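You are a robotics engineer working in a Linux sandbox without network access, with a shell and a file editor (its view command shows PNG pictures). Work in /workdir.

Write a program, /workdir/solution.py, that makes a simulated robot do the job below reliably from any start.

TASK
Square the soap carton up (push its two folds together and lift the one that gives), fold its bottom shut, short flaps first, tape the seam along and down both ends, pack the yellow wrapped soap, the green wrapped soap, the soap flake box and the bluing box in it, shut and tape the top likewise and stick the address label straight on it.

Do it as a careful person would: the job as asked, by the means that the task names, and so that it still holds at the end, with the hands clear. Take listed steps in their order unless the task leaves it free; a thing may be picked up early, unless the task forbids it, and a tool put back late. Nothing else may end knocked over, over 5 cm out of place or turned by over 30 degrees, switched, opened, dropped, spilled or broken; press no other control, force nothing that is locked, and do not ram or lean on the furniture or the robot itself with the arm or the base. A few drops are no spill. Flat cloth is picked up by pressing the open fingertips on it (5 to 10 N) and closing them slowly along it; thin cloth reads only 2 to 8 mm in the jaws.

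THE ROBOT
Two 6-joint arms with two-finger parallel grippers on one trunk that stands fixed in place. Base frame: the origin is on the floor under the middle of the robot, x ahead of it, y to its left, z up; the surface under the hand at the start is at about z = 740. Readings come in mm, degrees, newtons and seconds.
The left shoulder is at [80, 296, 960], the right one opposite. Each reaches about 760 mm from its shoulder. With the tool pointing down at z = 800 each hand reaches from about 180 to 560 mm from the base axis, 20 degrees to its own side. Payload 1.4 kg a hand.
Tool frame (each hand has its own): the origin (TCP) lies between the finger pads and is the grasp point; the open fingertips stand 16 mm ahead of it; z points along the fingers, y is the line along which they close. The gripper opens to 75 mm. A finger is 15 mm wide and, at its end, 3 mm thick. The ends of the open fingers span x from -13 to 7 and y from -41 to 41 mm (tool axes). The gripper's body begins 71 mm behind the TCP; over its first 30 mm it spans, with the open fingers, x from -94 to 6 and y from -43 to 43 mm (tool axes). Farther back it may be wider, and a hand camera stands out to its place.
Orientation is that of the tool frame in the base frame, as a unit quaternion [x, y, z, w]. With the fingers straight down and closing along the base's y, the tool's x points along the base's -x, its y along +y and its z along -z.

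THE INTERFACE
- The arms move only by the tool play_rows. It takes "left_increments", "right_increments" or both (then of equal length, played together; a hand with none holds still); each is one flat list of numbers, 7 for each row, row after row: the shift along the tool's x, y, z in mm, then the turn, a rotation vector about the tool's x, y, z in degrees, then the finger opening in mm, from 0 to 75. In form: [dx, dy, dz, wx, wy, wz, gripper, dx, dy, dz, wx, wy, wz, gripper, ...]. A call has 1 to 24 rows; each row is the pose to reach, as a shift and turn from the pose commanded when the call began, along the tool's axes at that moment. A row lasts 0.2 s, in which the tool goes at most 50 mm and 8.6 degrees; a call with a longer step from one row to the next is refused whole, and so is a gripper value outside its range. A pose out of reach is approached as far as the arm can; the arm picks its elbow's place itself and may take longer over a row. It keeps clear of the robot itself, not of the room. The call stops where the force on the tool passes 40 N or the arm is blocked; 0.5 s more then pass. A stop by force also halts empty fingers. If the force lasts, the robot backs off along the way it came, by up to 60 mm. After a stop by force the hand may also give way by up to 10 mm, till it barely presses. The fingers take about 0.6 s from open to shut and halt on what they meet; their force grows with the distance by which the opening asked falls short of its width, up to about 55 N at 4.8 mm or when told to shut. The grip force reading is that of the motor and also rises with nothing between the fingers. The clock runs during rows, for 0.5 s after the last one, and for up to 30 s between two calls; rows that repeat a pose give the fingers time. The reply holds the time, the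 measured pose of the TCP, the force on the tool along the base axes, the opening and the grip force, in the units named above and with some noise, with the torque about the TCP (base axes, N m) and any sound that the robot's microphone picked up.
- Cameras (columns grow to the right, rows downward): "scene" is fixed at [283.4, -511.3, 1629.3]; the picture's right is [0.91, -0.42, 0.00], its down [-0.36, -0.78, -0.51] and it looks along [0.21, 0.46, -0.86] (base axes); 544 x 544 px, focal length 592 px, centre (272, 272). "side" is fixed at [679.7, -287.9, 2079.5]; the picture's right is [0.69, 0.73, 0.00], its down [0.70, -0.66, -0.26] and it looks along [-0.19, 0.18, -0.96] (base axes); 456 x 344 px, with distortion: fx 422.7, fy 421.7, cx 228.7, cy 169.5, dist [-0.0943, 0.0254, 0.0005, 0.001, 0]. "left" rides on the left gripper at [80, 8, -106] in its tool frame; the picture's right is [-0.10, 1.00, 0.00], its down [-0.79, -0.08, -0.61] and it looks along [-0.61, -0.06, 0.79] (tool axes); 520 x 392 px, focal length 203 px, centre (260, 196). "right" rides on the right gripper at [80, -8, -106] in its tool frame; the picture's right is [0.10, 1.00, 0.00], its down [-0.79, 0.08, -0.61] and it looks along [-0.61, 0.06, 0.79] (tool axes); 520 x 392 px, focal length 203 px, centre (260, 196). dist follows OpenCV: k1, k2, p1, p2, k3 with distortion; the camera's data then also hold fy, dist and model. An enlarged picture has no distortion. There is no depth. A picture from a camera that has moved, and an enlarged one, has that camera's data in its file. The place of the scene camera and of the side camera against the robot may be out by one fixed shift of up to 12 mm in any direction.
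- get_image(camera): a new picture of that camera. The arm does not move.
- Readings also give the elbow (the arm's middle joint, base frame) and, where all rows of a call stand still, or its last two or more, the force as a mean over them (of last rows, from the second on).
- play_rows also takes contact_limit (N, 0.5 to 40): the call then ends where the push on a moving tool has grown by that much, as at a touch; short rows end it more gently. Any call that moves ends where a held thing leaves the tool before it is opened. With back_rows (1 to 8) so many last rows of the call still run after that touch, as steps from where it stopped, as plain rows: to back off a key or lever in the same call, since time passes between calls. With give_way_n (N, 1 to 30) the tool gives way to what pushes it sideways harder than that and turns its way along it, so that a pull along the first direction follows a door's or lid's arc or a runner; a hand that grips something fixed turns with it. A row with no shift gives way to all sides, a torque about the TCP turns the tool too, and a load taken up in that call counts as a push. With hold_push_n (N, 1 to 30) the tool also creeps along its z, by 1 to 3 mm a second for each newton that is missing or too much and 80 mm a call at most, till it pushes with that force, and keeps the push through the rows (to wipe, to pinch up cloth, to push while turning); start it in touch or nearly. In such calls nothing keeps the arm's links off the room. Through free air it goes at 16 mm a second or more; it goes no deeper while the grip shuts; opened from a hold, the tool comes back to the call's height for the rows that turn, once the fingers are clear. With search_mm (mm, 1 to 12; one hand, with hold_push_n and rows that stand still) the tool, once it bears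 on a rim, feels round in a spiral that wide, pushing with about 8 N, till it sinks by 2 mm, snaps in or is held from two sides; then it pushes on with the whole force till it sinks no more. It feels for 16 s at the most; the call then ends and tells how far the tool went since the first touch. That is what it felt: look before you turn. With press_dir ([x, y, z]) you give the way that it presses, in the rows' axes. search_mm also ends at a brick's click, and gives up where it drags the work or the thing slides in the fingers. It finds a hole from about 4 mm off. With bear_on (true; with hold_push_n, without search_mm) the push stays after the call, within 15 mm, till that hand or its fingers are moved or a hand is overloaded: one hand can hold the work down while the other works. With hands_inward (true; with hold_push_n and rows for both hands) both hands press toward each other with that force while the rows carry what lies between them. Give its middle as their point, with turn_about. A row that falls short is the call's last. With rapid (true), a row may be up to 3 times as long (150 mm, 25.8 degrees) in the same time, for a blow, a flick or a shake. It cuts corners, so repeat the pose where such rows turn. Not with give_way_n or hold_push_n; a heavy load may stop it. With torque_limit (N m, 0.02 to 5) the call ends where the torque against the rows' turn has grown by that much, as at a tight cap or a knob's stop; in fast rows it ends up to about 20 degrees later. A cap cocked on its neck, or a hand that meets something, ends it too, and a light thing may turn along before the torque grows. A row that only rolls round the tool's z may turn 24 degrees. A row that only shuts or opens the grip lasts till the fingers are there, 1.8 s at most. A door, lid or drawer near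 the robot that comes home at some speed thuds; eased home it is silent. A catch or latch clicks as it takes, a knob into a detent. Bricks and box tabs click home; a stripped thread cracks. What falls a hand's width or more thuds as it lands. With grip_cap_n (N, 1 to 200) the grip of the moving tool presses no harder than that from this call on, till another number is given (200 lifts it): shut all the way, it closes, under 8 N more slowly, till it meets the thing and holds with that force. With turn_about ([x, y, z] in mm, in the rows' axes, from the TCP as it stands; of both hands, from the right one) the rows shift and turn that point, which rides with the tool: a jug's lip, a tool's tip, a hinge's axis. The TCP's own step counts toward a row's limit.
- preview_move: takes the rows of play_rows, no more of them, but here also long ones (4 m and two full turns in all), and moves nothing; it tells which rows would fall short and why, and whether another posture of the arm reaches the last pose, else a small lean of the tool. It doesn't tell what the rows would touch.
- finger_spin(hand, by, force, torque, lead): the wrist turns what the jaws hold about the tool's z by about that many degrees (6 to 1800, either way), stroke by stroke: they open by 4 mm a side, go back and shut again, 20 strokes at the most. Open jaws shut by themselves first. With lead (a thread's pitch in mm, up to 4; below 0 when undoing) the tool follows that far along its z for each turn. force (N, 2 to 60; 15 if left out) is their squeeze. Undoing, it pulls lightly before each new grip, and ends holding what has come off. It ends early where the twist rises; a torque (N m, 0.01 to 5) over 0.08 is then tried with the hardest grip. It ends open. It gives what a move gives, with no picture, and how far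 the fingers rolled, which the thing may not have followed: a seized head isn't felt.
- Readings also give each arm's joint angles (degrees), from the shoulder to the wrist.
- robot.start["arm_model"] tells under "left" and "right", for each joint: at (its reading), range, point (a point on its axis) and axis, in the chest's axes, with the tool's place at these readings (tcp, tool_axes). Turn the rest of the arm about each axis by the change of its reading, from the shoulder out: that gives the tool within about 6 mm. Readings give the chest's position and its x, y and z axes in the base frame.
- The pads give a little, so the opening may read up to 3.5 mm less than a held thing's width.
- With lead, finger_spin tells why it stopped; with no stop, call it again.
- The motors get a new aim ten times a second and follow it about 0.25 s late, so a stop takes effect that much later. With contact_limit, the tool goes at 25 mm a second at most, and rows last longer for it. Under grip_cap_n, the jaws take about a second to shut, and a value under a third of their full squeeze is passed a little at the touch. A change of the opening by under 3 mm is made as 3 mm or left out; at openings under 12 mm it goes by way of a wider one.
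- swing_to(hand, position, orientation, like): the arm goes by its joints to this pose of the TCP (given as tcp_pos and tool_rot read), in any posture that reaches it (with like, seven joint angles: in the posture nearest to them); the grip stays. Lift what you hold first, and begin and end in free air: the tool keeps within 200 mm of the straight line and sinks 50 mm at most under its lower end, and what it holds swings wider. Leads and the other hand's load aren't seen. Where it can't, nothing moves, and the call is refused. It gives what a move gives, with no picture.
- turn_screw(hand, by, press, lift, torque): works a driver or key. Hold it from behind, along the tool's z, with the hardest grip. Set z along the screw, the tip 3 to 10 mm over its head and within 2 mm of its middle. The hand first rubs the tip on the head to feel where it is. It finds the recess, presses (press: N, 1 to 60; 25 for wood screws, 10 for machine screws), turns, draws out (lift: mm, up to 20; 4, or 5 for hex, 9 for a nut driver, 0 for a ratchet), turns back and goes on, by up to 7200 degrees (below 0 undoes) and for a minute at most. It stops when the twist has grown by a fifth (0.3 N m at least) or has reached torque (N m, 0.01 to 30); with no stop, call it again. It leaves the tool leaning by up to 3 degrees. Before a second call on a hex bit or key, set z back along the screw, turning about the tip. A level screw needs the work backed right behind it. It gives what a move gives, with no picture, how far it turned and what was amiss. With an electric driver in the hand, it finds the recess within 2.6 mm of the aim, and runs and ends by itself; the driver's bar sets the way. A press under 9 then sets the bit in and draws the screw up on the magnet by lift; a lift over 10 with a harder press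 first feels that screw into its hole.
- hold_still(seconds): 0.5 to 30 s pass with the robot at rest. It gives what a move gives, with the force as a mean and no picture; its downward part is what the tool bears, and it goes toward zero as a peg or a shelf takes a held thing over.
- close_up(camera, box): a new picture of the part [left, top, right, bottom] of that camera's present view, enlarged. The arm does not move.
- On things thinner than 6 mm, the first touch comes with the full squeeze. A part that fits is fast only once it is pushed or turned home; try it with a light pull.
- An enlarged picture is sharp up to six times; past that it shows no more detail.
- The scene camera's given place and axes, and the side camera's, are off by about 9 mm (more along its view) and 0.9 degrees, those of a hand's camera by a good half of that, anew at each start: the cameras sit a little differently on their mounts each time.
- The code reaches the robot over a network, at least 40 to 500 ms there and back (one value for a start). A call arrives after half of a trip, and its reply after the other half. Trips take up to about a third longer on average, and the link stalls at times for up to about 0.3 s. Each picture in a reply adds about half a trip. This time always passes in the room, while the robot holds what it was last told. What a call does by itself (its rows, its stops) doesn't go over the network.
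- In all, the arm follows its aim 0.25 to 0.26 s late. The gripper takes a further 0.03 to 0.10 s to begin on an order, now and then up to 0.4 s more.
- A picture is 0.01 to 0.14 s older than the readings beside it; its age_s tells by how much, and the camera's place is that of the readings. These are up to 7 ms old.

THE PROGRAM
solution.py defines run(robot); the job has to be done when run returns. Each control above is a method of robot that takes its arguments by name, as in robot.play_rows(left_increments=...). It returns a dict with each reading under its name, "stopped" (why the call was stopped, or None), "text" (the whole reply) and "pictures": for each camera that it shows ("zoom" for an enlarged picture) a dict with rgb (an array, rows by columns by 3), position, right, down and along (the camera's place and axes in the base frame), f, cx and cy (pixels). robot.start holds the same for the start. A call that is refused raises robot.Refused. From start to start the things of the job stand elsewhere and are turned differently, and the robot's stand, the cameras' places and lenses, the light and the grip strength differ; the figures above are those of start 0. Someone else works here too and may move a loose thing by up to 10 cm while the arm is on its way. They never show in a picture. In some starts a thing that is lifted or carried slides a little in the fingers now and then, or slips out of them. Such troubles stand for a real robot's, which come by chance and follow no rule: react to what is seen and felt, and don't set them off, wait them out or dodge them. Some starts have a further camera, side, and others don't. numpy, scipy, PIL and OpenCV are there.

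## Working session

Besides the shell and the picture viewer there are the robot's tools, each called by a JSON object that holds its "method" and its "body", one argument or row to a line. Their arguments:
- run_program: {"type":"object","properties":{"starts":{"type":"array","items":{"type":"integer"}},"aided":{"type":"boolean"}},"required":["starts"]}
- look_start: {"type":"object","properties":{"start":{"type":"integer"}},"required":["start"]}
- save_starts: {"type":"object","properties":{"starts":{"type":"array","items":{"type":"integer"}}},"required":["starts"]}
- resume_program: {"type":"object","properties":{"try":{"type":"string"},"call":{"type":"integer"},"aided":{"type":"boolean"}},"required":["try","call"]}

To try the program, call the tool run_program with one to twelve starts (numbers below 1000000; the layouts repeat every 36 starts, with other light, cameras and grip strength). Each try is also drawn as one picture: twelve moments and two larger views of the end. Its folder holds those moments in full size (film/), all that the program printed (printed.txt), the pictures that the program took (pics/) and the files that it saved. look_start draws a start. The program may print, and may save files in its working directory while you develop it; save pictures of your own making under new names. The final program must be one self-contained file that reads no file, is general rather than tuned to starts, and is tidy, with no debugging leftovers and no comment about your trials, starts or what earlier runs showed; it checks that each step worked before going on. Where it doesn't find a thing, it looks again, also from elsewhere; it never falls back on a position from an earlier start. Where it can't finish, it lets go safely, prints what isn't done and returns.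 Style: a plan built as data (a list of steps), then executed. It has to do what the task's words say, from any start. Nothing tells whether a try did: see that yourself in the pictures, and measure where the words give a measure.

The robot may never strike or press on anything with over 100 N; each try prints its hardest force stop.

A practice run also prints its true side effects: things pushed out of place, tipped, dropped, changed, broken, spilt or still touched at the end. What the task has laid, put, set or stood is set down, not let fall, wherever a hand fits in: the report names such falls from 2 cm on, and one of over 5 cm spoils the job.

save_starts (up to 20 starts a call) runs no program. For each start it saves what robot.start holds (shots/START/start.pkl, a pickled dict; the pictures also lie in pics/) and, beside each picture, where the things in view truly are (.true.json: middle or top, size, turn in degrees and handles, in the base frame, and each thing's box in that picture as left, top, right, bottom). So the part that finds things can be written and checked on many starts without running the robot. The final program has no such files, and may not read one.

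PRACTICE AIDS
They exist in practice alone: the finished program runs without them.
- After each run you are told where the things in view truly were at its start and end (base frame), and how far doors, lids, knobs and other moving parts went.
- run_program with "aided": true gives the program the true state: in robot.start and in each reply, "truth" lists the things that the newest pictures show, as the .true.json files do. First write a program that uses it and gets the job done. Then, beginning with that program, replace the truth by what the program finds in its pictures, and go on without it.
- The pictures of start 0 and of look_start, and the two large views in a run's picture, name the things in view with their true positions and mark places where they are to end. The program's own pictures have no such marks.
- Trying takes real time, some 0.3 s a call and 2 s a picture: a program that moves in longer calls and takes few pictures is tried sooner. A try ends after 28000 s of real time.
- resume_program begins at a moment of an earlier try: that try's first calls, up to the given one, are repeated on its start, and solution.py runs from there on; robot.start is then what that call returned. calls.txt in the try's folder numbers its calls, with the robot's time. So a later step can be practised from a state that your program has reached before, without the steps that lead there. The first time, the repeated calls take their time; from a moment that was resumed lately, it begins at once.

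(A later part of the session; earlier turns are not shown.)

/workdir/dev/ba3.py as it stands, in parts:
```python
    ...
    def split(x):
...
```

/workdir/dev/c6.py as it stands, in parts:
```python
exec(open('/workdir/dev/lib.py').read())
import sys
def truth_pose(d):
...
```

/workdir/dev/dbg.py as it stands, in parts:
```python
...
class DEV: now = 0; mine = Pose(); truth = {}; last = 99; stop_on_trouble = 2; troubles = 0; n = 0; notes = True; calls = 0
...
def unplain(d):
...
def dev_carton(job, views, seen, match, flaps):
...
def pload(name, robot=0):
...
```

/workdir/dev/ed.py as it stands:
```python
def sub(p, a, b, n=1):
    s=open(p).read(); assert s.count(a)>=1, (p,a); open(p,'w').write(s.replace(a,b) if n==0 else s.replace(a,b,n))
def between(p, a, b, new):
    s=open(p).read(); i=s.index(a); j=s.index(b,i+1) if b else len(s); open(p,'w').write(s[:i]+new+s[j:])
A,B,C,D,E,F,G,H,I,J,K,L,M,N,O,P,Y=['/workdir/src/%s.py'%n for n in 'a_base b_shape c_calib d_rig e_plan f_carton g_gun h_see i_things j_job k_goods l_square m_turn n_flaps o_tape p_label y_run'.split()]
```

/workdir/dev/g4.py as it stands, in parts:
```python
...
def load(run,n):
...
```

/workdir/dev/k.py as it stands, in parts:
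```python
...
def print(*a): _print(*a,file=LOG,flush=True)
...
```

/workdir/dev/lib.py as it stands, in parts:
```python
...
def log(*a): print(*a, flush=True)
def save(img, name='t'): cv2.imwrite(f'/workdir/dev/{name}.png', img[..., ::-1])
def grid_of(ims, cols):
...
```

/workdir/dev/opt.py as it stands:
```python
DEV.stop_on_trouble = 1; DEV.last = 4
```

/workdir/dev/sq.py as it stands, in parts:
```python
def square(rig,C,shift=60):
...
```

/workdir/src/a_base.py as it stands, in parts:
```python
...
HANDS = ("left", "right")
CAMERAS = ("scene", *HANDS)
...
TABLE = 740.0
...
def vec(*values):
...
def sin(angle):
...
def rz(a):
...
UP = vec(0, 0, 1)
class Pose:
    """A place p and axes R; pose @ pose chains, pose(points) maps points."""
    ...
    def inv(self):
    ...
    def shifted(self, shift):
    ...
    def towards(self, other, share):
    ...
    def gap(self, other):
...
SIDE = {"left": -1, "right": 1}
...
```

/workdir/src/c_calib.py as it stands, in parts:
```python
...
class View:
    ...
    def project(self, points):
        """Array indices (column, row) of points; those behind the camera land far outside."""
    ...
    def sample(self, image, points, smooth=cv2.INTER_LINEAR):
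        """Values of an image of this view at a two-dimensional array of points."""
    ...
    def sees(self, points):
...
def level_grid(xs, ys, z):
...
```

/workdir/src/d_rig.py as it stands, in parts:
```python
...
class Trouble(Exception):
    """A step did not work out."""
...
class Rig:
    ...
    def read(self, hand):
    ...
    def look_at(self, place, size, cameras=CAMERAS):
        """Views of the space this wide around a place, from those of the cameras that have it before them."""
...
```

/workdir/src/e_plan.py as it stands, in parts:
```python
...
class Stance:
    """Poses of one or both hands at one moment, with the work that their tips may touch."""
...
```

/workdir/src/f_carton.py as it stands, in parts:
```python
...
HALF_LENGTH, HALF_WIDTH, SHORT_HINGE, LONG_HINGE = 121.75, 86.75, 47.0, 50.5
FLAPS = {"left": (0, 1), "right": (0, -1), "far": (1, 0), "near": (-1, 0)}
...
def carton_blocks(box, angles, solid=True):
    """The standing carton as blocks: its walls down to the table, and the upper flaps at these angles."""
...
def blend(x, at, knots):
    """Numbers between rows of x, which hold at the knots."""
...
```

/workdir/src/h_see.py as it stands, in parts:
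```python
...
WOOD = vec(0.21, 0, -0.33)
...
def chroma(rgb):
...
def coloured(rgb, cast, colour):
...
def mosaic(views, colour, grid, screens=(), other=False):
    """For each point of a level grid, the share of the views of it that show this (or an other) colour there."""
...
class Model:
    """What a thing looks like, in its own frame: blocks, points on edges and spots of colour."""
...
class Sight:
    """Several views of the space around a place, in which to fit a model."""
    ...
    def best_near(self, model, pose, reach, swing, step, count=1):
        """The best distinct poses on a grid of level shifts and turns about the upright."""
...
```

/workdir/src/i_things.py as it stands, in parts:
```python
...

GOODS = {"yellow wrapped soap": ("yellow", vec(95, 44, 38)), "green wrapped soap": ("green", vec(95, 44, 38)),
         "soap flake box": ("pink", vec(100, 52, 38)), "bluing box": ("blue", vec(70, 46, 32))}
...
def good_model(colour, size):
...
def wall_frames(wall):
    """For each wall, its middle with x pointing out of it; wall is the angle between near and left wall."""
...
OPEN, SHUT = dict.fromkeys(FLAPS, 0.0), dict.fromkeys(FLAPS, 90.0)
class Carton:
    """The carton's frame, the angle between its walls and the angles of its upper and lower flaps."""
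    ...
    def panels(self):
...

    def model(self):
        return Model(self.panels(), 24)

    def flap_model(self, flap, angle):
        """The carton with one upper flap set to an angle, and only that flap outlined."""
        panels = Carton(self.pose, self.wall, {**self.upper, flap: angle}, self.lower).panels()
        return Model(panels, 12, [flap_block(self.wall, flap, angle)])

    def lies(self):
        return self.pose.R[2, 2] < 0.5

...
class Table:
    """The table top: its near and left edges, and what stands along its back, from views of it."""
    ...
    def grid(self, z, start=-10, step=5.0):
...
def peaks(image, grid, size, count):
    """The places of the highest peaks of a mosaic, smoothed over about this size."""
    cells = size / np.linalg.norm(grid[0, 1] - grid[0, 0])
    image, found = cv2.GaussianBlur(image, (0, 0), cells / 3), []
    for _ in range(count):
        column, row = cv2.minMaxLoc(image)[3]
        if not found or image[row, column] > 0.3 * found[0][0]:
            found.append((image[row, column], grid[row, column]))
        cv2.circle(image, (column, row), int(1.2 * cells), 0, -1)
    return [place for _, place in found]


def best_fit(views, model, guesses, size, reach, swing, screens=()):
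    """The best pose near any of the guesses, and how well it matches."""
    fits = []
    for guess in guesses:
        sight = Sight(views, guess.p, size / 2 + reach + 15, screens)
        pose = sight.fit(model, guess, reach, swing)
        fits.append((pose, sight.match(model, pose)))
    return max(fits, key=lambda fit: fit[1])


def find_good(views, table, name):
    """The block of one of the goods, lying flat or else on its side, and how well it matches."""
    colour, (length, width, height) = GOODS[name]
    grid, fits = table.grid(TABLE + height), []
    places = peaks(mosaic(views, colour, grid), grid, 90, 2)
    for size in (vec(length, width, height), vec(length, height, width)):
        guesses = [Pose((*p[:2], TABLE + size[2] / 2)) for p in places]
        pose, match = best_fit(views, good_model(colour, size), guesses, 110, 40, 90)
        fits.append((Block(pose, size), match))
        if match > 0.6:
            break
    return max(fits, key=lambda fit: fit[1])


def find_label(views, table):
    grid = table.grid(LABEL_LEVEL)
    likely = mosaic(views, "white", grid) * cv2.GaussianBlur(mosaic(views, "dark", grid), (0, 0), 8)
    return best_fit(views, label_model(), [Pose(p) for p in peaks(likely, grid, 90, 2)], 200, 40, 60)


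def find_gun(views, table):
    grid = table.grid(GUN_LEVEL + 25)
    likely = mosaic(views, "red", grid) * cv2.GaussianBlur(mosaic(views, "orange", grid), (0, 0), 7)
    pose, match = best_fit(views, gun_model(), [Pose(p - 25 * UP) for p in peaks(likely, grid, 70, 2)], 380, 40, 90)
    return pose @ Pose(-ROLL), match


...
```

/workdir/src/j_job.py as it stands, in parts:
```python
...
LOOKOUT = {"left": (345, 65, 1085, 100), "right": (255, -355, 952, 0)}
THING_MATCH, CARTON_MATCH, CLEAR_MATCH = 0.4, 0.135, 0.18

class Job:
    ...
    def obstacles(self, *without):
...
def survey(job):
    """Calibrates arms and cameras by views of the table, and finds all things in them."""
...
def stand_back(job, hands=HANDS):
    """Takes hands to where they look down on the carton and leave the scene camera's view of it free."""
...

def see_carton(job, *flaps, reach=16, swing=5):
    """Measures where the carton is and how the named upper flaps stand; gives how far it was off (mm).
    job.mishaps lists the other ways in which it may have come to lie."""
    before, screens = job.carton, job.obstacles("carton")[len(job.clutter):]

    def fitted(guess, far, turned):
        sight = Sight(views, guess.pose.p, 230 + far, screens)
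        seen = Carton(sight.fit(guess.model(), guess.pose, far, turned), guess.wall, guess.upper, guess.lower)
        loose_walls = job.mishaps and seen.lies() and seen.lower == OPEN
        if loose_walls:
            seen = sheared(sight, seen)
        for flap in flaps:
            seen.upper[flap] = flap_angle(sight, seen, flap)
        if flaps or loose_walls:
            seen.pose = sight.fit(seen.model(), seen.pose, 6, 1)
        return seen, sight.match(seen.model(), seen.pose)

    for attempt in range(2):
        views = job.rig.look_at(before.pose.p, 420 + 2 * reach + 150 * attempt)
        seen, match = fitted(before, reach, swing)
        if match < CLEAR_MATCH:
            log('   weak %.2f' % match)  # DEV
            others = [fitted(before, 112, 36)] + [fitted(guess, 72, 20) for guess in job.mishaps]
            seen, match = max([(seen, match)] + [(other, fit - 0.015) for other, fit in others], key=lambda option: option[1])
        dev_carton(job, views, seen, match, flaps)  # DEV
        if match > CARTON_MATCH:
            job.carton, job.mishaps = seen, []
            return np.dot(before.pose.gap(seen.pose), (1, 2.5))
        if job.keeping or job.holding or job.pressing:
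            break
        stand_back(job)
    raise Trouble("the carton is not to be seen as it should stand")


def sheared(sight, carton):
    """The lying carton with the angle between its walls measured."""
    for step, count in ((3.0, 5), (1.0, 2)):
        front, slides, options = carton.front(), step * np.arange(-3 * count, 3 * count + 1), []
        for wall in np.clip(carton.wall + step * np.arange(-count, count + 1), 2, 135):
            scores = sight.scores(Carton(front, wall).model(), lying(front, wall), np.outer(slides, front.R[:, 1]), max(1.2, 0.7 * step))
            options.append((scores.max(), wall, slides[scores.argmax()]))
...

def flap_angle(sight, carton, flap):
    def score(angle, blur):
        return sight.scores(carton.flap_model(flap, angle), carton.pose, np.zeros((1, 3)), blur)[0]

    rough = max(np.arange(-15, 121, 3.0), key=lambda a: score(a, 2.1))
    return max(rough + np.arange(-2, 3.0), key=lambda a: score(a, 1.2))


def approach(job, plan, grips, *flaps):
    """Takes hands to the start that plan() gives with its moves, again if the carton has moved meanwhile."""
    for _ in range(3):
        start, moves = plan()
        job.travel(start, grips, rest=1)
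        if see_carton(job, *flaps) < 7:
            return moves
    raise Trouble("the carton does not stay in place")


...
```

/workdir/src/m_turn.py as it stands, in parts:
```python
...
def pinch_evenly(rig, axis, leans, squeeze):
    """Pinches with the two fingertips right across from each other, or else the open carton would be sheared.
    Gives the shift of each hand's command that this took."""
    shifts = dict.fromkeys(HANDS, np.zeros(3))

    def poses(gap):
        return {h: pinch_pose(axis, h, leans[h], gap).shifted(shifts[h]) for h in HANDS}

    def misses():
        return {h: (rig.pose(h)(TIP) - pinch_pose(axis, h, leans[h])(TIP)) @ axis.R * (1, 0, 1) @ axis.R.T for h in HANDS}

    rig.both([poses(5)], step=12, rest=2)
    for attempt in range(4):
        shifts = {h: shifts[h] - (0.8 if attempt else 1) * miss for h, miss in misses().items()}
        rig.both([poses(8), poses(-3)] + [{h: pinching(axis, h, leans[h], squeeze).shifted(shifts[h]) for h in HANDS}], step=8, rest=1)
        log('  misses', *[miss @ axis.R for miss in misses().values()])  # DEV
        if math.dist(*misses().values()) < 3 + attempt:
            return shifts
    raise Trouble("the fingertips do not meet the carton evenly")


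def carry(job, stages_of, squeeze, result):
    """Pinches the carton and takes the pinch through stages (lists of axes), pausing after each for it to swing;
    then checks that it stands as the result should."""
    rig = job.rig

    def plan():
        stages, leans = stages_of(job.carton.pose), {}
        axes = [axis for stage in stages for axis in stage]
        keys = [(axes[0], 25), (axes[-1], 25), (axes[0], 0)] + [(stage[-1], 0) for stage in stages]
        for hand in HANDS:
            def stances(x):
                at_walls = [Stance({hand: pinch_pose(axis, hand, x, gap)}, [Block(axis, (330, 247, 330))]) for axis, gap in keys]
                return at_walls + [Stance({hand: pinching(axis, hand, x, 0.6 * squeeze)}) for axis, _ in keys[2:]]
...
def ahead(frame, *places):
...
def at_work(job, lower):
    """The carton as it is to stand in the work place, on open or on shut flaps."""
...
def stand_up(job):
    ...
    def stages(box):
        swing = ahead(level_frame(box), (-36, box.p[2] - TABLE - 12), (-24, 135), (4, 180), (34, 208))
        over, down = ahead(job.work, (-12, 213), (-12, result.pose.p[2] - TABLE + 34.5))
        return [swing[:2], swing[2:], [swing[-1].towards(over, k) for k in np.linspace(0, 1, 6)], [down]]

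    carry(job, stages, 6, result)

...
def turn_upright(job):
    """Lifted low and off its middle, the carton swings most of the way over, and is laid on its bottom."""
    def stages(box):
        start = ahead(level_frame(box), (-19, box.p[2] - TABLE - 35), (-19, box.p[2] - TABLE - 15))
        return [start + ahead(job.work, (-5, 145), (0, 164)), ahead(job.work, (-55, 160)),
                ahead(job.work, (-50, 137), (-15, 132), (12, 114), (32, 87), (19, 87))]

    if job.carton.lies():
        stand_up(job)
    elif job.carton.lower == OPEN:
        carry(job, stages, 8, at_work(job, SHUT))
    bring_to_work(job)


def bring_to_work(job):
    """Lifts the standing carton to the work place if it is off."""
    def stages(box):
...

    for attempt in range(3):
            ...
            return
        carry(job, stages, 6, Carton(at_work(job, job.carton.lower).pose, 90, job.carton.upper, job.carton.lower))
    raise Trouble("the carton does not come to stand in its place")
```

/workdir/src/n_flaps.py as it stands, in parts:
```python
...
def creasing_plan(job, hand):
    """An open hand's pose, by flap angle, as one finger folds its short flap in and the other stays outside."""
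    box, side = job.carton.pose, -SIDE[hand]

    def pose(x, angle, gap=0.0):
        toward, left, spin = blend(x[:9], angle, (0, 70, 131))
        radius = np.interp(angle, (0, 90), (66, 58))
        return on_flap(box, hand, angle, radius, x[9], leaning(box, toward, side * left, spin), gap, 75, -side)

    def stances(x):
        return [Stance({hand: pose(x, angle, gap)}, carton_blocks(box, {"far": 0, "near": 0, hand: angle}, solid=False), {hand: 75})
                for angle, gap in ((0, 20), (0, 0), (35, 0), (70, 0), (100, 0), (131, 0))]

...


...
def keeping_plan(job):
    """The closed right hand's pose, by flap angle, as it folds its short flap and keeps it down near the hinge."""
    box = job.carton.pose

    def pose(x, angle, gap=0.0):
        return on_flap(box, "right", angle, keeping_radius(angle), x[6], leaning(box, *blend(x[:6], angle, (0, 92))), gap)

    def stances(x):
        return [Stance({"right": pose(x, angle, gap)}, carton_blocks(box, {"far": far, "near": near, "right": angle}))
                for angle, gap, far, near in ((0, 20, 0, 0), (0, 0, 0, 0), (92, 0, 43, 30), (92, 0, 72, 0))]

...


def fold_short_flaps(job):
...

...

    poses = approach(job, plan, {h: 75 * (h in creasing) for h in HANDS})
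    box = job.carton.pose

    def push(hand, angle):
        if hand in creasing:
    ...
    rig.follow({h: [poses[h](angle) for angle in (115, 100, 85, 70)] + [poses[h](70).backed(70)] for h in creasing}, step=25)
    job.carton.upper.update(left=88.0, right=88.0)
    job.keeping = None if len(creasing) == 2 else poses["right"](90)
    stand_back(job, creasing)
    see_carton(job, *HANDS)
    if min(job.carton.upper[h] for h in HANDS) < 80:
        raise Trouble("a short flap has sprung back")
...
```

```bash
cd /workdir; cat > /tmp/e1.py <<'EOF'
exec(open('dev/ed.py').read())
sub(I,'''    def model(self):
        return Model(self.panels(), 24)
''','''    def model(self):
        """The creases of flaps that stand in line with their walls are faint, and count less."""
        model = Model(self.panels(), 24)
        for flap, frame in wall_frames(self.wall).items():
            out, _, up = frame.inv()(model.marks[:, :3]).T
            for end, angles in ((1, self.upper), (-1, self.lower)):
                on_hinge = np.hypot(out, end * up - (LONG_HINGE if FLAPS[flap][0] else SHORT_HINGE)) < 3
                model.marks[on_hinge & (abs(angles[flap]) < 20), 7] = 0.3
        return model
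''')
sub(I,'''    def lies(self):''','''    def sheared(self, wall):
        """The open carton about the same middle, with another angle between its walls."""
        rise = 85 * (sin(wall) - sin(self.wall)) * self.lies()
        return Carton(self.pose.shifted(rise * UP), wall)

    def squared(self):
        """The frame that the standing carton will have once its short flaps have made it square."""
        return self.pose @ Pose(R=rz((self.wall - 90) / 2))

    def lies(self):''')
sub(J,'THING_MATCH, CARTON_MATCH, CLEAR_MATCH = 0.4, 0.135, 0.18','THING_MATCH, CARTON_MATCH, CLEAR_MATCH = 0.4, 0.16, 0.215')
between(J,'def see_carton','def flap_angle','''def see_carton(job, *flaps, reach=16, swing=5):
    """Measures where the carton is and how the named upper flaps stand; gives how far it was off (mm).
    job.mishaps lists the other ways in which it may have come to lie."""
    before, screens = job.carton, job.obstacles("carton")[len(job.clutter):]

    def fitted(guess, far, turned):
        sight = Sight(views, guess.pose.p, 250 + far, screens)
        seen = Carton(sight.fit(guess.model(), guess.pose, far, turned), guess.wall, guess.upper, guess.lower)
        loose_walls = seen.upper == seen.lower == OPEN and (job.mishaps or seen.wall > 10)
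        if loose_walls:
            seen = fit_walls(sight, seen)
        for flap in flaps:
            seen.upper[flap] = flap_angle(sight, seen, flap)
        if flaps or loose_walls:
            seen.pose = sight.fit(seen.model(), seen.pose, 6, 1)
        return seen, sight.match(seen.model(), seen.pose)

    for last_look in (job.keeping or job.holding or job.pressing, True):
        views = job.rig.look_at(before.pose.p, 460 + 2 * reach)
        seen, match = fitted(before, reach, swing)
        if match < CLEAR_MATCH + 0.04 * bool(job.mishaps):
            log('   weak %.2f' % match)  # DEV
            other, fit = max([fitted(before, 112, 36)] + [fitted(guess, 72, 20) for guess in job.mishaps], key=lambda option: option[1])
            if fit > max(match + 0.03, CLEAR_MATCH - 0.02):
                seen, match = other, fit
        dev_carton(job, views, seen, match, flaps)  # DEV
        if match > (CARTON_MATCH if last_look or not job.mishaps else CLEAR_MATCH):
            job.carton, job.mishaps = seen, []
            return np.dot(before.pose.gap(seen.pose), (1, 2.5))
        if last_look:
            raise Trouble("the carton is not to be seen as it should stand")
        stand_back(job)


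def fit_walls(sight, carton):
    """The open carton with the angle between its walls measured."""
    for step, count, reach in ((4.0, 4, 24), (1.5, 2, 4.5)):
        options = [carton.sheared(wall) for wall in np.clip(carton.wall + step * np.arange(-count, count + 1), 2, 135)]
        for option in options:
            option.pose = sight.best_near(option.model(), option.pose, reach, 0.9 * step, step)[0]
        carton = max(options, key=lambda option: sight.match(option.model(), option.pose, max(1.2, 0.6 * step)))
    return carton


''')
sub(J,'if see_carton(job, *flaps) < 7:','if see_carton(job, *flaps) < 11:')
sub(N,'''    box, side = job.carton.pose, -SIDE[hand]

    def pose(x, angle, gap=0.0):
        toward, left, spin = blend(x[:9], angle, (0, 70, 131))
        radius = np.interp(angle, (0, 90), (66, 58))
''','''    side = -SIDE[hand]

    def pose(x, angle, gap=0.0):
        toward, left, spin = blend(x[:9], angle, (0, 70, 131))
        box, radius = job.carton.squared(), np.interp(angle, (0, 90), (66, 58))
''')
sub(N,'''        return [Stance({hand: pose(x, angle, gap)}, carton_blocks(box, {"far": 0, "near": 0, hand: angle}, solid=False), {hand: 75})''','''        box = job.carton.squared()
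        return [Stance({hand: pose(x, angle, gap)}, carton_blocks(box, {"far": 0, "near": 0, hand: angle}, solid=False), {hand: 75})''')
sub(N,'''near the hinge."""
    box = job.carton.pose

    def pose(x, angle, gap=0.0):
''','''near the hinge."""
    def pose(x, angle, gap=0.0):
        box = job.carton.pose
''')
sub(N,'''carton_blocks(box, {"far": far, "near": near, "right": angle}))''','''carton_blocks(job.carton.pose, {"far": far, "near": near, "right": angle}))''')
sub(N,'''for h in HANDS})
    box = job.carton.pose

    def push''','''for h in HANDS})
    box = job.carton.squared()

    def push''')
sub(N,'''    job.carton.upper.update(left=88.0, right=88.0)
    job.keeping = None if len(creasing) == 2 else poses["right"](90)
    stand_back(job, creasing)
    see_carton(job, *HANDS)''','''    job.keeping = None if len(creasing) == 2 else poses["right"](90)
    job.carton = Carton(box, 90, {**job.carton.upper, "left": 95.0, "right": 92.0}, job.carton.lower)
    stand_back(job, creasing)
    see_carton(job, *HANDS, reach=24, swing=8)''')
sub(M,'''box.p[2] - TABLE - 12), (-24, 135), (4, 180), (34, 208))
        over, down = ahead(job.work, (-12, 213), (-12, result.pose.p[2] - TABLE + 34.5))
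        return [swing[:2], swing[2:], [swing[-1].towards(over, k) for k in np.linspace(0, 1, 6)], [down]]

    carry(job, stages, 6, result)''','''box.p[2] - TABLE - 5), (-24, 142), (4, 184), (34, 210))
        height = result.pose.p[2] - TABLE + 36
        over, *down = ahead(job.work, (12, 210), (12, height + 9), (-5, height - 3))
        return [swing, [swing[-1].towards(over, k) for k in np.linspace(0, 1, 6)], down]

    carry(job, stages, result)''')
sub(M,'carry(job, stages, 8, at_work(job, SHUT))','carry(job, stages, at_work(job, SHUT))')
sub(M,'carry(job, stages, 6, Carton(at_work(job, job.carton.lower).pose, 90,','carry(job, stages, Carton(at_work(job, job.carton.lower).pose, job.carton.wall,')
sub(M,'def carry(job, stages_of, squeeze, result):','def carry(job, stages_of, result):')
sub(M,'''should."""
    rig = job.rig
''','''should."""
    rig, squeeze = job.rig, 8.0 if result.lower == SHUT else 4.8
''')
sub(M,'''        if math.dist(*misses().values()) < 3 + attempt:''','''        if math.dist(*misses().values()) < (0.42 + 0.2 * attempt) * squeeze:''')
EOF
python3 /tmp/e1.py; ./mk dev/opt.py; cat > dev/c7.py <<'EOF'
exec(open('/workdir/dev/lib.py').read())
import sys,time
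exec(open('/workdir/dev/c6.py').read().split('class Clues2')[0].split('import sys')[1])
for f in sorted(sum([glob.glob(a) for a in sys.argv[1:]],[])):
    d=pload(f); c=truth_pose(d)
    if c is None or c.wall<10 or c.upper!=OPEN: continue
    V=[unplain(v) for v in d['views']]; g=c.sheared(88); t=time.time(); S=Sight(V,c.pose.p,266,d['obstacles'])
    g.pose=S.fit(g.model(),g.pose,16,5); g=fit_walls(S,g); g.pose=S.fit(g.model(),g.pose,6,1)
    print(f[5:21],'%3.0f %3.0f'%(c.wall,g.wall),g.pose.p-c.pose.p,'%.1f m%.2f %.1fs'%(g.pose.gap(c.pose)[1],S.match(g.model(),g.pose),time.time()-t),flush=True)
EOF
export OMP_NUM_THREADS=1 OPENBLAS_NUM_THREADS=1; python3 dev/c7.py 'runs/06[01]_start?/v02[0-5]*carton.pkl' 'runs/060_start3/v03*carton.pkl'
cat > dev/c8.py <<'EOF'
exec(open('/workdir/dev/lib.py').read())
import sys
d=pickle.load(open('runs/%s/survey.pkl'%sys.argv[1],'rb')); V=[unplain(v) for v in d['views']]
middle = level_grid(np.arange(330, 640, 10.0), np.arange(-450, 250, 10.0), TABLE)
for camera in CAMERAS:
    cast=np.median(np.vstack([chroma(v.sample(v.rgb, middle))[v.sees(middle)] for v in V if v.camera == camera]), axis=0) - WOOD
    for v in V:
        if v.camera==camera: v.cast=cast
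    print(camera,np.round(cast*100))
T=Table(V); print(T.near,T.left,[(t['name'],t['centre']) for t in d['start'] if 'wrapped' in t['name']])
g=T.grid(TABLE+38); m=mosaic(V,'yellow',g); print(peaks(m,g,90,4)); b,mt=find_good(V,T,'yellow wrapped soap'); print(b.pose.p,mt)
save(np.dstack([(m*255).astype(np.uint8)]*3)[::-1,::-1].repeat(3,0).repeat(3,1))
EOF
python3 dev/c8.py 060_start2
```

```text
19:58:59
060_start0/v0207  94  96 [ 0.8 -2.2  0. ] 0.8 m0.29 5.3s
060_start0/v0229  94  94 [-0.2 -2.2  0. ] 0.4 m0.32 5.5s
060_start0/v0240  94  94 [-0.5 -0.5  0. ] 0.4 m0.24 5.6s
060_start0/v0254  94  94 [ 1.2 -0.2  0. ] 0.1 m0.29 5.1s
060_start1/v0218  72  72 [ 0.8 -0.2  0.2] 0.1 m0.31 5.9s
060_start1/v0230  72  72 [ 1.  -0.2  0.2] 0.0 m0.32 5.7s
060_start1/v0248  72  72 [-0.8 -1.8  0.2] 0.3 m0.27 5.9s
060_start3/v0249  92  90 [2.2 0.5 0. ] 0.2 m0.23 5.0s
060_start3/v0316  76  78 [ 2.8 -1.5  0.7] 0.6 m0.31 4.6s
060_start3/v0333  76  76 [ 1.2 -1.5  0.2] 0.3 m0.32 4.7s
060_start3/v0345  76  76 [ 1.8 -1.5  0.2] 1.3 m0.31 5.5s
060_start3/v0384  94  94 [ 0.2 -0.5  0. ] 0.1 m0.33 6.2s
061_start1/v0221  80  80 [1.2 0.8 0. ] 0.3 m0.39 4.9s
061_start1/v0233  80  88 [-5.5  8.5  0. ] 0.8 m0.19 4.7s
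061_start1/v0245  80  81 [1.2 0.2 0. ] 1.1 m0.25 4.5s
061_start1/v0255  79  80 [0.8 0.8 0. ] 0.4 m0.28 3.4s
scene [ 1.  0. -2.]
left [-2.  0.  3.]
right [-2.  0. -0.]
232.5 307.5 [('wrapped soap', [510.0, 161.0, 759.0]), ('wrapped soap', [328.0, -54.0, 759.0])]
[array([ 537.5, -892.5,  778. ]), array([ 632.5, -847.5,  778. ]), array([512.5, 122.5, 778. ])]
[ 589.5 -923.   759. ] 0.20299208898235388
```

```bash
cd /workdir; cat >> dev/c8.py <<'EOF'
t=[t for t in d['start'] if 'wrapped' in t['name']][0]; P=Pose(t['centre'],rz(t['yaw'])); M=good_model('yellow',vec(95,44,38)); ims=[]
for v in V:
    if v.sees(P.p[None,None])[0,0]:
        c=v.project(P.p).astype(int); r=int(90*v.f/np.linalg.norm(P.p-v.pose.p)); 
        crop=lambda im: cv2.resize(cv2.getRectSubPix(im,(2*r,2*r),(float(c[0]),float(c[1]))),(170,170))
        ims.append(np.vstack([crop(v.rgb),crop(np.dstack([(coloured(v.rgb,v.cast,'yellow')*255).astype(np.uint8)]*3))]))
        e=P((42,0,19)); px=v.project(e).astype(int); print(v.camera,v.rgb[px[1],px[0]],np.round((chroma(v.rgb[px[1],px[0]])-v.cast)*100))
mm=np.dstack([(m*255).astype(np.uint8)]*3)[::-1,::-1].repeat(2,0).repeat(2,1)
save(grid_of([np.hstack(ims),mm],1))
EOF
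export OMP_NUM_THREADS=1 OPENBLAS_NUM_THREADS=1; python3 dev/c8.py 060_start2 | tail -n +7
```

```text
left [137 113  62] [ 20.   0. -58.]
right [183 149  88] [ 22.   0. -49.]
scene [184 145  59] [ 22.   0. -80.]
left [165 147 101] [ 13.   0. -38.]
right [171 137  53] [ 23.   0. -87.]
left [147 120  79] [ 21.   0. -42.]
right [189 153  69] [ 22.   0. -74.]
left [138 107  74] [ 26.   0. -37.]
right [153 117  40] [ 28.   0. -96.]
left [150 121  87] [ 22.   0. -34.]
right [157 132  88] [ 19.   0. -38.]
right [144 117  80] [ 22.   0. -35.]
```

View /workdir/dev/t.png

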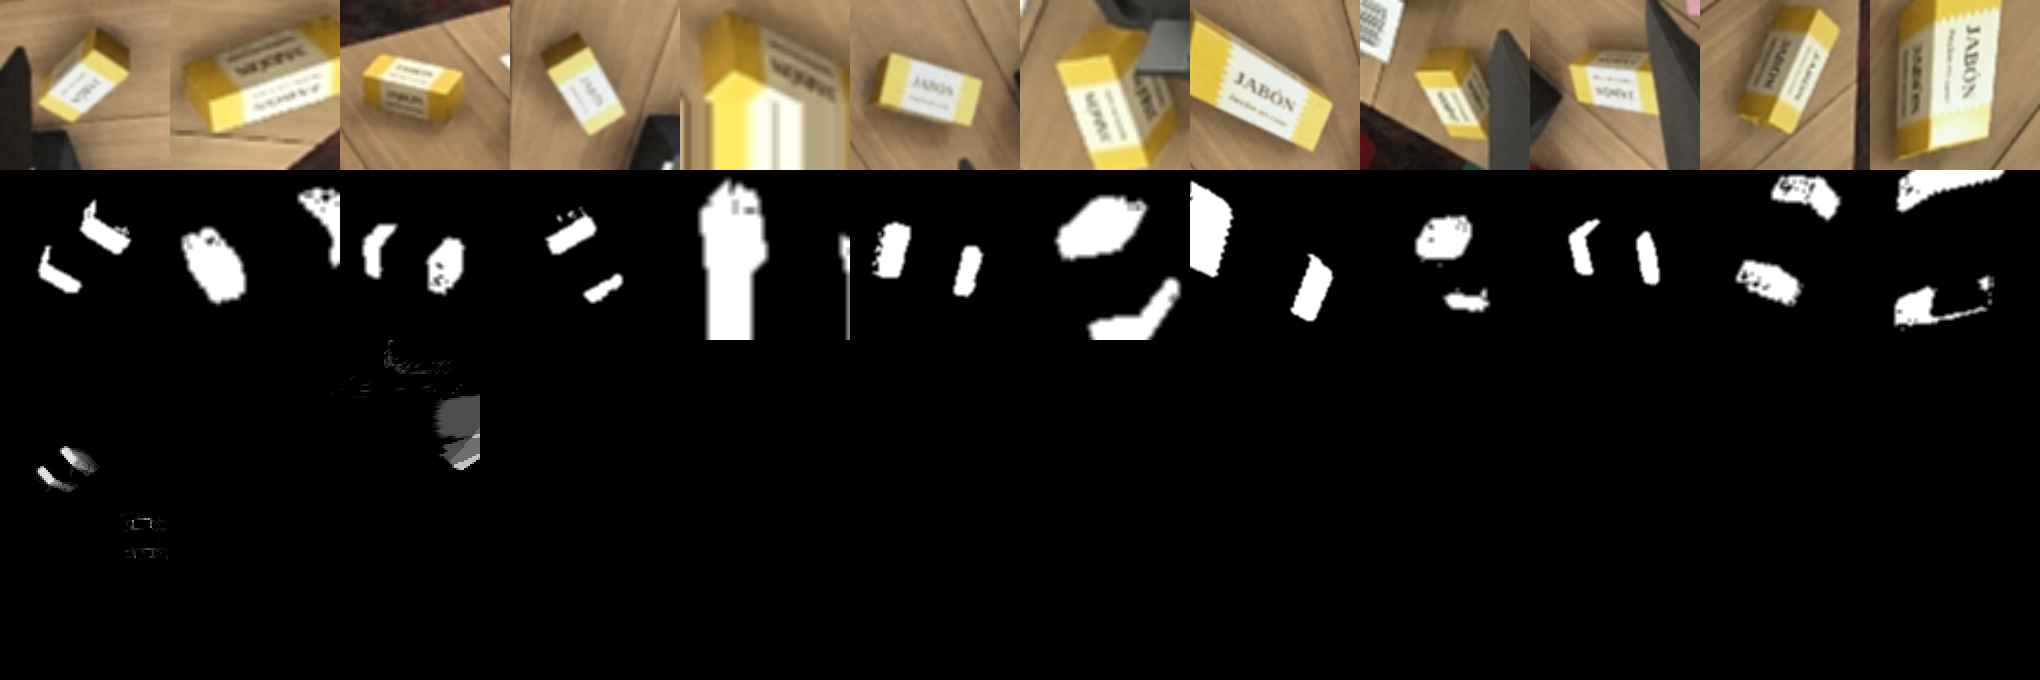

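```bash
cd /workdir; cat > /tmp/e1.py <<'EOF'
exec(open('dev/ed.py').read())
sub(I,'if not found or image[row, column] > 0.3 * found[0][0]:','if not found or image[row, column] > 0.15 * found[0][0]:')
sub(I,'''        fits.append((pose, sight.match(model, pose)))
    return''','''        fits.append((pose, sight.match(model, pose)))
        if fits[-1][1] > 0.62:
            break
    return''')
sub(I,'places = peaks(mosaic(views, colour, grid), grid, 90, 2)','places = peaks(mosaic(views, colour, grid) * (grid[..., 1] > -620), grid, 90, 4)')
sub(I,'guesses, 110, 40, 90)','guesses, 110, 48, 90)')
sub(I,'peaks(likely, grid, 90, 2)], 200','peaks(likely, grid, 90, 4)], 200')
sub(I,'peaks(likely, grid, 70, 2)], 380','peaks(likely, grid, 70, 4)], 380')
between(J,'def fit_walls','def flap_angle','''def fit_walls(sight, carton):
    """The open carton with the angle between its walls measured."""
    for step, count, reach, swing in ((3.0, 6, 24, 2.3), (1.5, 2, 4.5, 0.6)):
        options = [carton.sheared(wall) for wall in np.clip(carton.wall + step * np.arange(-count, count + 1), 2, 135)]
        models = [option.model() for option in options]
        for option, model in zip(options, models):
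            option.pose = sight.best_near(model, option.pose, reach, swing, step)[0]
        carton = options[np.argmax([sight.match(m, o.pose, max(1.2, 0.7 * step)) for o, m in zip(options, models)])]
    return carton


''')
EOF
python3 /tmp/e1.py; export OMP_NUM_THREADS=1 OPENBLAS_NUM_THREADS=1; python3 dev/c8.py 060_start2 | sed -n 6p; sed -i 's/^    g.pose=S.fit(g.model(),g.pose,16,5); g=fit_walls/    g.pose=S.fit(g.model(),g.pose,16,5); t1=time.time()-t; g=fit_walls/; s/time.time()-t),flush/time.time()-t),"%.1f"%t1,flush/' dev/c7.py;  python3 -m cProfile -s tottime dev/c7.py 'runs/061_start?/v02[0-5]*carton.pkl' | head -24 | cut -c1-150
```

```text
[497.2 161.8 759. ] 0.8009969057295778
061_start1/v0221  80  79 [2.2 1.2 0. ] 0.2 m0.39 6.5s 1.7
061_start1/v0233  80  80 [0.5 0.2 0. ] 0.4 m0.28 6.1s 1.6
061_start1/v0245  80  80 [1.8 1.2 0. ] 0.8 m0.25 6.3s 1.4
061_start1/v0255  79  79 [-0.5  0.5  0. ] 0.6 m0.28 6.2s 1.5
         1144075 function calls (1129162 primitive calls) in 26.454 seconds

   Ordered by: internal time

   ncalls  tottime  percall  cumtime  percall filename:lineno(function)
     7032    7.124    0.001    7.150    0.001 c_calib.py:15(project)
     1752    4.573    0.003   22.138    0.013 h_see.py:107(scores)
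    12823    3.008    0.000    3.008    0.000 {method 'reduce' of 'numpy.ufunc' objects}
     3504    2.325    0.001    5.289    0.002 h_see.py:25(hidden)
    14159    1.747    0.000    1.747    0.000 {remap}
      549    1.266    0.002    1.266    0.002 {stackBlur}
       12    0.766    0.064    1.137    0.095 h_see.py:75(__init__)
      351    0.718    0.002    0.718    0.002 {GaussianBlur}
    12096    0.598    0.000    1.351    0.000 h_see.py:58(add_line)
    12395    0.415    0.000    2.372    0.000 h_see.py:97(map)
     5467    0.276    0.000    0.276    0.000 {method 'astype' of 'numpy.ndarray' objects}
     3548    0.248    0.000    0.248    0.000 _methods.py:98(_clip)
    37467    0.226    0.000    0.226    0.000 {built-in method numpy.array}
    22180    0.195    0.000    0.366    0.000 _linalg.py:2623(norm)
     6217    0.166    0.000    0.176    0.000 a_base.py:84(__call__)
```

```bash
cd /workdir; export OMP_NUM_THREADS=1 OPENBLAS_NUM_THREADS=1; echo "DEV.stop_on_trouble = 2" > dev/opt.py; ./mk dev/opt.py; time python3 dev/dry.py 0 2>&1 | tail -12 | cut -c1-200
```

```text
20:01:43
layout 0 sim 970 s, 135 pics, cpu 65
   turn it bottom up: {'l~robot': -18, 'limit r J4': 0}
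   fold the bottom's short flaps: {'limit r J4': 0}
   tape the bottom: {'limit l J3': 0, 'limit l J4': 0}
   turn it upright: {'l~robot': -7}
   fold the top's far long flap: {'l~robot': -2}
   fold the top's near long flap: {'strain fold_long_flap': -9, 'l~robot': 3, 'limit r J4': 0}
   tape the top: {'limit r J4': 0, 'limit l J3': 0}
   stick the label on: {'arms': -6}
real	1m7.114s
user	1m5.734s
sys	0m0.144s
```

```bash
cd /workdir; cat dev/dry.py | head -90
```

```text
import sys
exec(open('/workdir/dev/lib.py').read())
V=int(os.environ.get('V',0)); DEV.notes=False; DEV.now=0
_log=log
def log(*a):
    if V: _log(*a)
class Fake:
    class Refused(Exception): pass
    def __init__(s):
        s.P={'left':Pose((317,235,1004),DOWN),'right':Pose((271,-17,958),DOWN)}; s.g={h:75. for h in HANDS}; s.t=0; s.job=None; s.pics=0; s.bad={}
        s.start=s.reply(); s.start['pictures']={'scene':dict(rgb=np.zeros((8,8,3),np.uint8),f=1,cx=1,cy=1,position=(0,0,0),right=(1,0,0),down=(0,1,0),along=(0,0,1))}
    def reply(s):
        r=dict(time_s=s.t,stopped=None,text='heard: rip\n' if s.job and s.job.holding.get('right',(0,))[0]=='gun' else '',pictures={})
        if r['text'] and 'rip' in s.job.rig.heard and s.job.rig.aim['right'].p[2]>1 and getattr(s,'cut',0): r['text']='heard: snap'
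        for h in HANDS:
            r[h+'_tcp_pos']=s.P[h].p; r[h+'_tool_rot']=Rotation.from_matrix(s.P[h].R).as_quat(); r[h+'_ft_force']=(0,0,0); r[h+'_joint angles']=[0]*7
            o=s.g[h]
            if o==0 and s.job:
                j=s.job; p=s.P[h].p
                if h in j.holding: n=j.holding[h][0]; o=21.8 if n=='gun' else .4 if n=='label' else GOODS[n][1][1]
                elif any(np.linalg.norm(g.pose.p-p)<40 for g in j.goods.values()): o=min(j.goods.values(),key=lambda g:np.linalg.norm(g.pose.p-p)).size[1]
                elif np.linalg.norm(j.gun((-205,30,0))-p)<50: o=21.8
                elif s.what.endswith('long flap'): o=2.6
                elif 'label' in s.what: o=.4
            r[h+'_opening']=o
        return r
    def flag(s,k,v): s.bad[k]=min(s.bad.get(k,99),round(v))
    def play_rows(s,**k):
        rows={h:np.reshape(k[h+'_increments'],(-1,7)) for h in HANDS if h+'_increments' in k}; P0=dict(s.P); j=s.job
        for i in range(len(next(iter(rows.values())))):
            for h,r in rows.items():
                P=P0[h]@Pose(r[i,:3],turn(r[i,3:6])); a,b=s.P[h].gap(P); assert a<50.01 and b<8.61,(a,b); s.P[h]=P; s.g[h]=r[i,6]
            s.t+=.2
            if not j.carton: continue
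            B={}
            for h in HANDS:
                P=j.rig.to_true(h,s.P[h]); q=inverse(h,P); B[h]=np.vstack([hand_balls(h,P,round(s.g[h]),q),placed(P,j.rig.held[h])])
                if h in rows:
                    room=j.rig.room(h,s.P[h])
                    if room<1: s.flag('limit %s J%d'%(h[0],1+np.minimum(q-SAFE_RANGE[:,0],SAFE_RANGE[:,1]-q).argmin()),room)
                    for n,bl in dict(j.things(),clutter=j.clutter,robot=ROBOT).items():
                        if n=='carton': continue
                        c=clearances(B[h],bl)
                        if c.min()<3 and not (c.argmin()<len(FINGER_BALLS)*2 and (n[:6] in s.what or n=='gun' and 'tape' in s.what or n=='feeder' and 'label' in s.what or n in GOODS and s.what=='make room')): s.flag('%s~%s'%(h[0],n[:7]),c.min())
            d=balls_apart(B['left'],B['right']).min()
            if d<10: s.flag('arms',d)
        s.t+=1.0; return s.reply()
    def hold_still(s,seconds): s.t+=seconds; return s.reply()
def survey_stub(job):
    job.__dict__.update(pload('dev/jobs/%d.pkl'%LAYOUT)); 
    for h in HANDS: job.rig.robot.P[h]=forward(h,SURVEY[h][-1])
    job.rig.reply=job.rig.robot.reply()
    for h in HANDS: job.rig.told[h]=job.rig.read(h); job.rig.aim[h]=job.rig.pose(h); job.rig.led[h]=inverse(h,job.rig.aim[h])
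def see_carton(job,*f,**k): job.rig.robot.pics+=3; return 0
def see_close(job,model,guess,size,hand): job.rig.robot.pics+=2; return guess

def check_stub(job): stand_back(job)
def dev_gun(job,tag): job.rig.robot.cut=tag=='bottom'
def dev_note(job,tag): pass
_tune=tune
def tune(*a,**k):
    x,left=_tune(*a,**k); who=sys._getframe(1).f_code.co_qualname.split('.')[0]
    if left>6 and who!='PickPlan': robot.flag('strain '+who,-left)
    return x,left
for LAYOUT in [int(a) for a in sys.argv[1:]] or sorted(int(os.path.basename(f)[:-4]) for f in glob.glob('dev/jobs/*.pkl')):
    robot=Fake(); job=robot.job=Job(robot); out=[]; c0=time.process_time()
    for what,step,*args in PLAN[:int(os.environ.get("N",99))]:
        robot.what=what; robot.bad={}; t0=robot.t; c1=time.process_time(); log('---',what)
        try: {survey:survey_stub,check_label:check_stub}.get(step,step)(job,*args)
        except Trouble as e: pdump('dev/dry%d.pkl'%LAYOUT,job,robot); out.append('   TROUBLE %s: %s %s'%(what,e,[f.name for f in traceback.extract_tb(e.__traceback__)][1:])); break
        finally:
            if robot.bad: out.append('   %s: %s'%(what,robot.bad))
        log('    t %.0f cpu %.1f'%(robot.t-t0,time.process_time()-c1))
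    print('layout',LAYOUT,'sim %.0f s, %d pics, cpu %.0f'%(robot.t,robot.pics,time.process_time()-c0)); print('\n'.join(out),flush=True)
```

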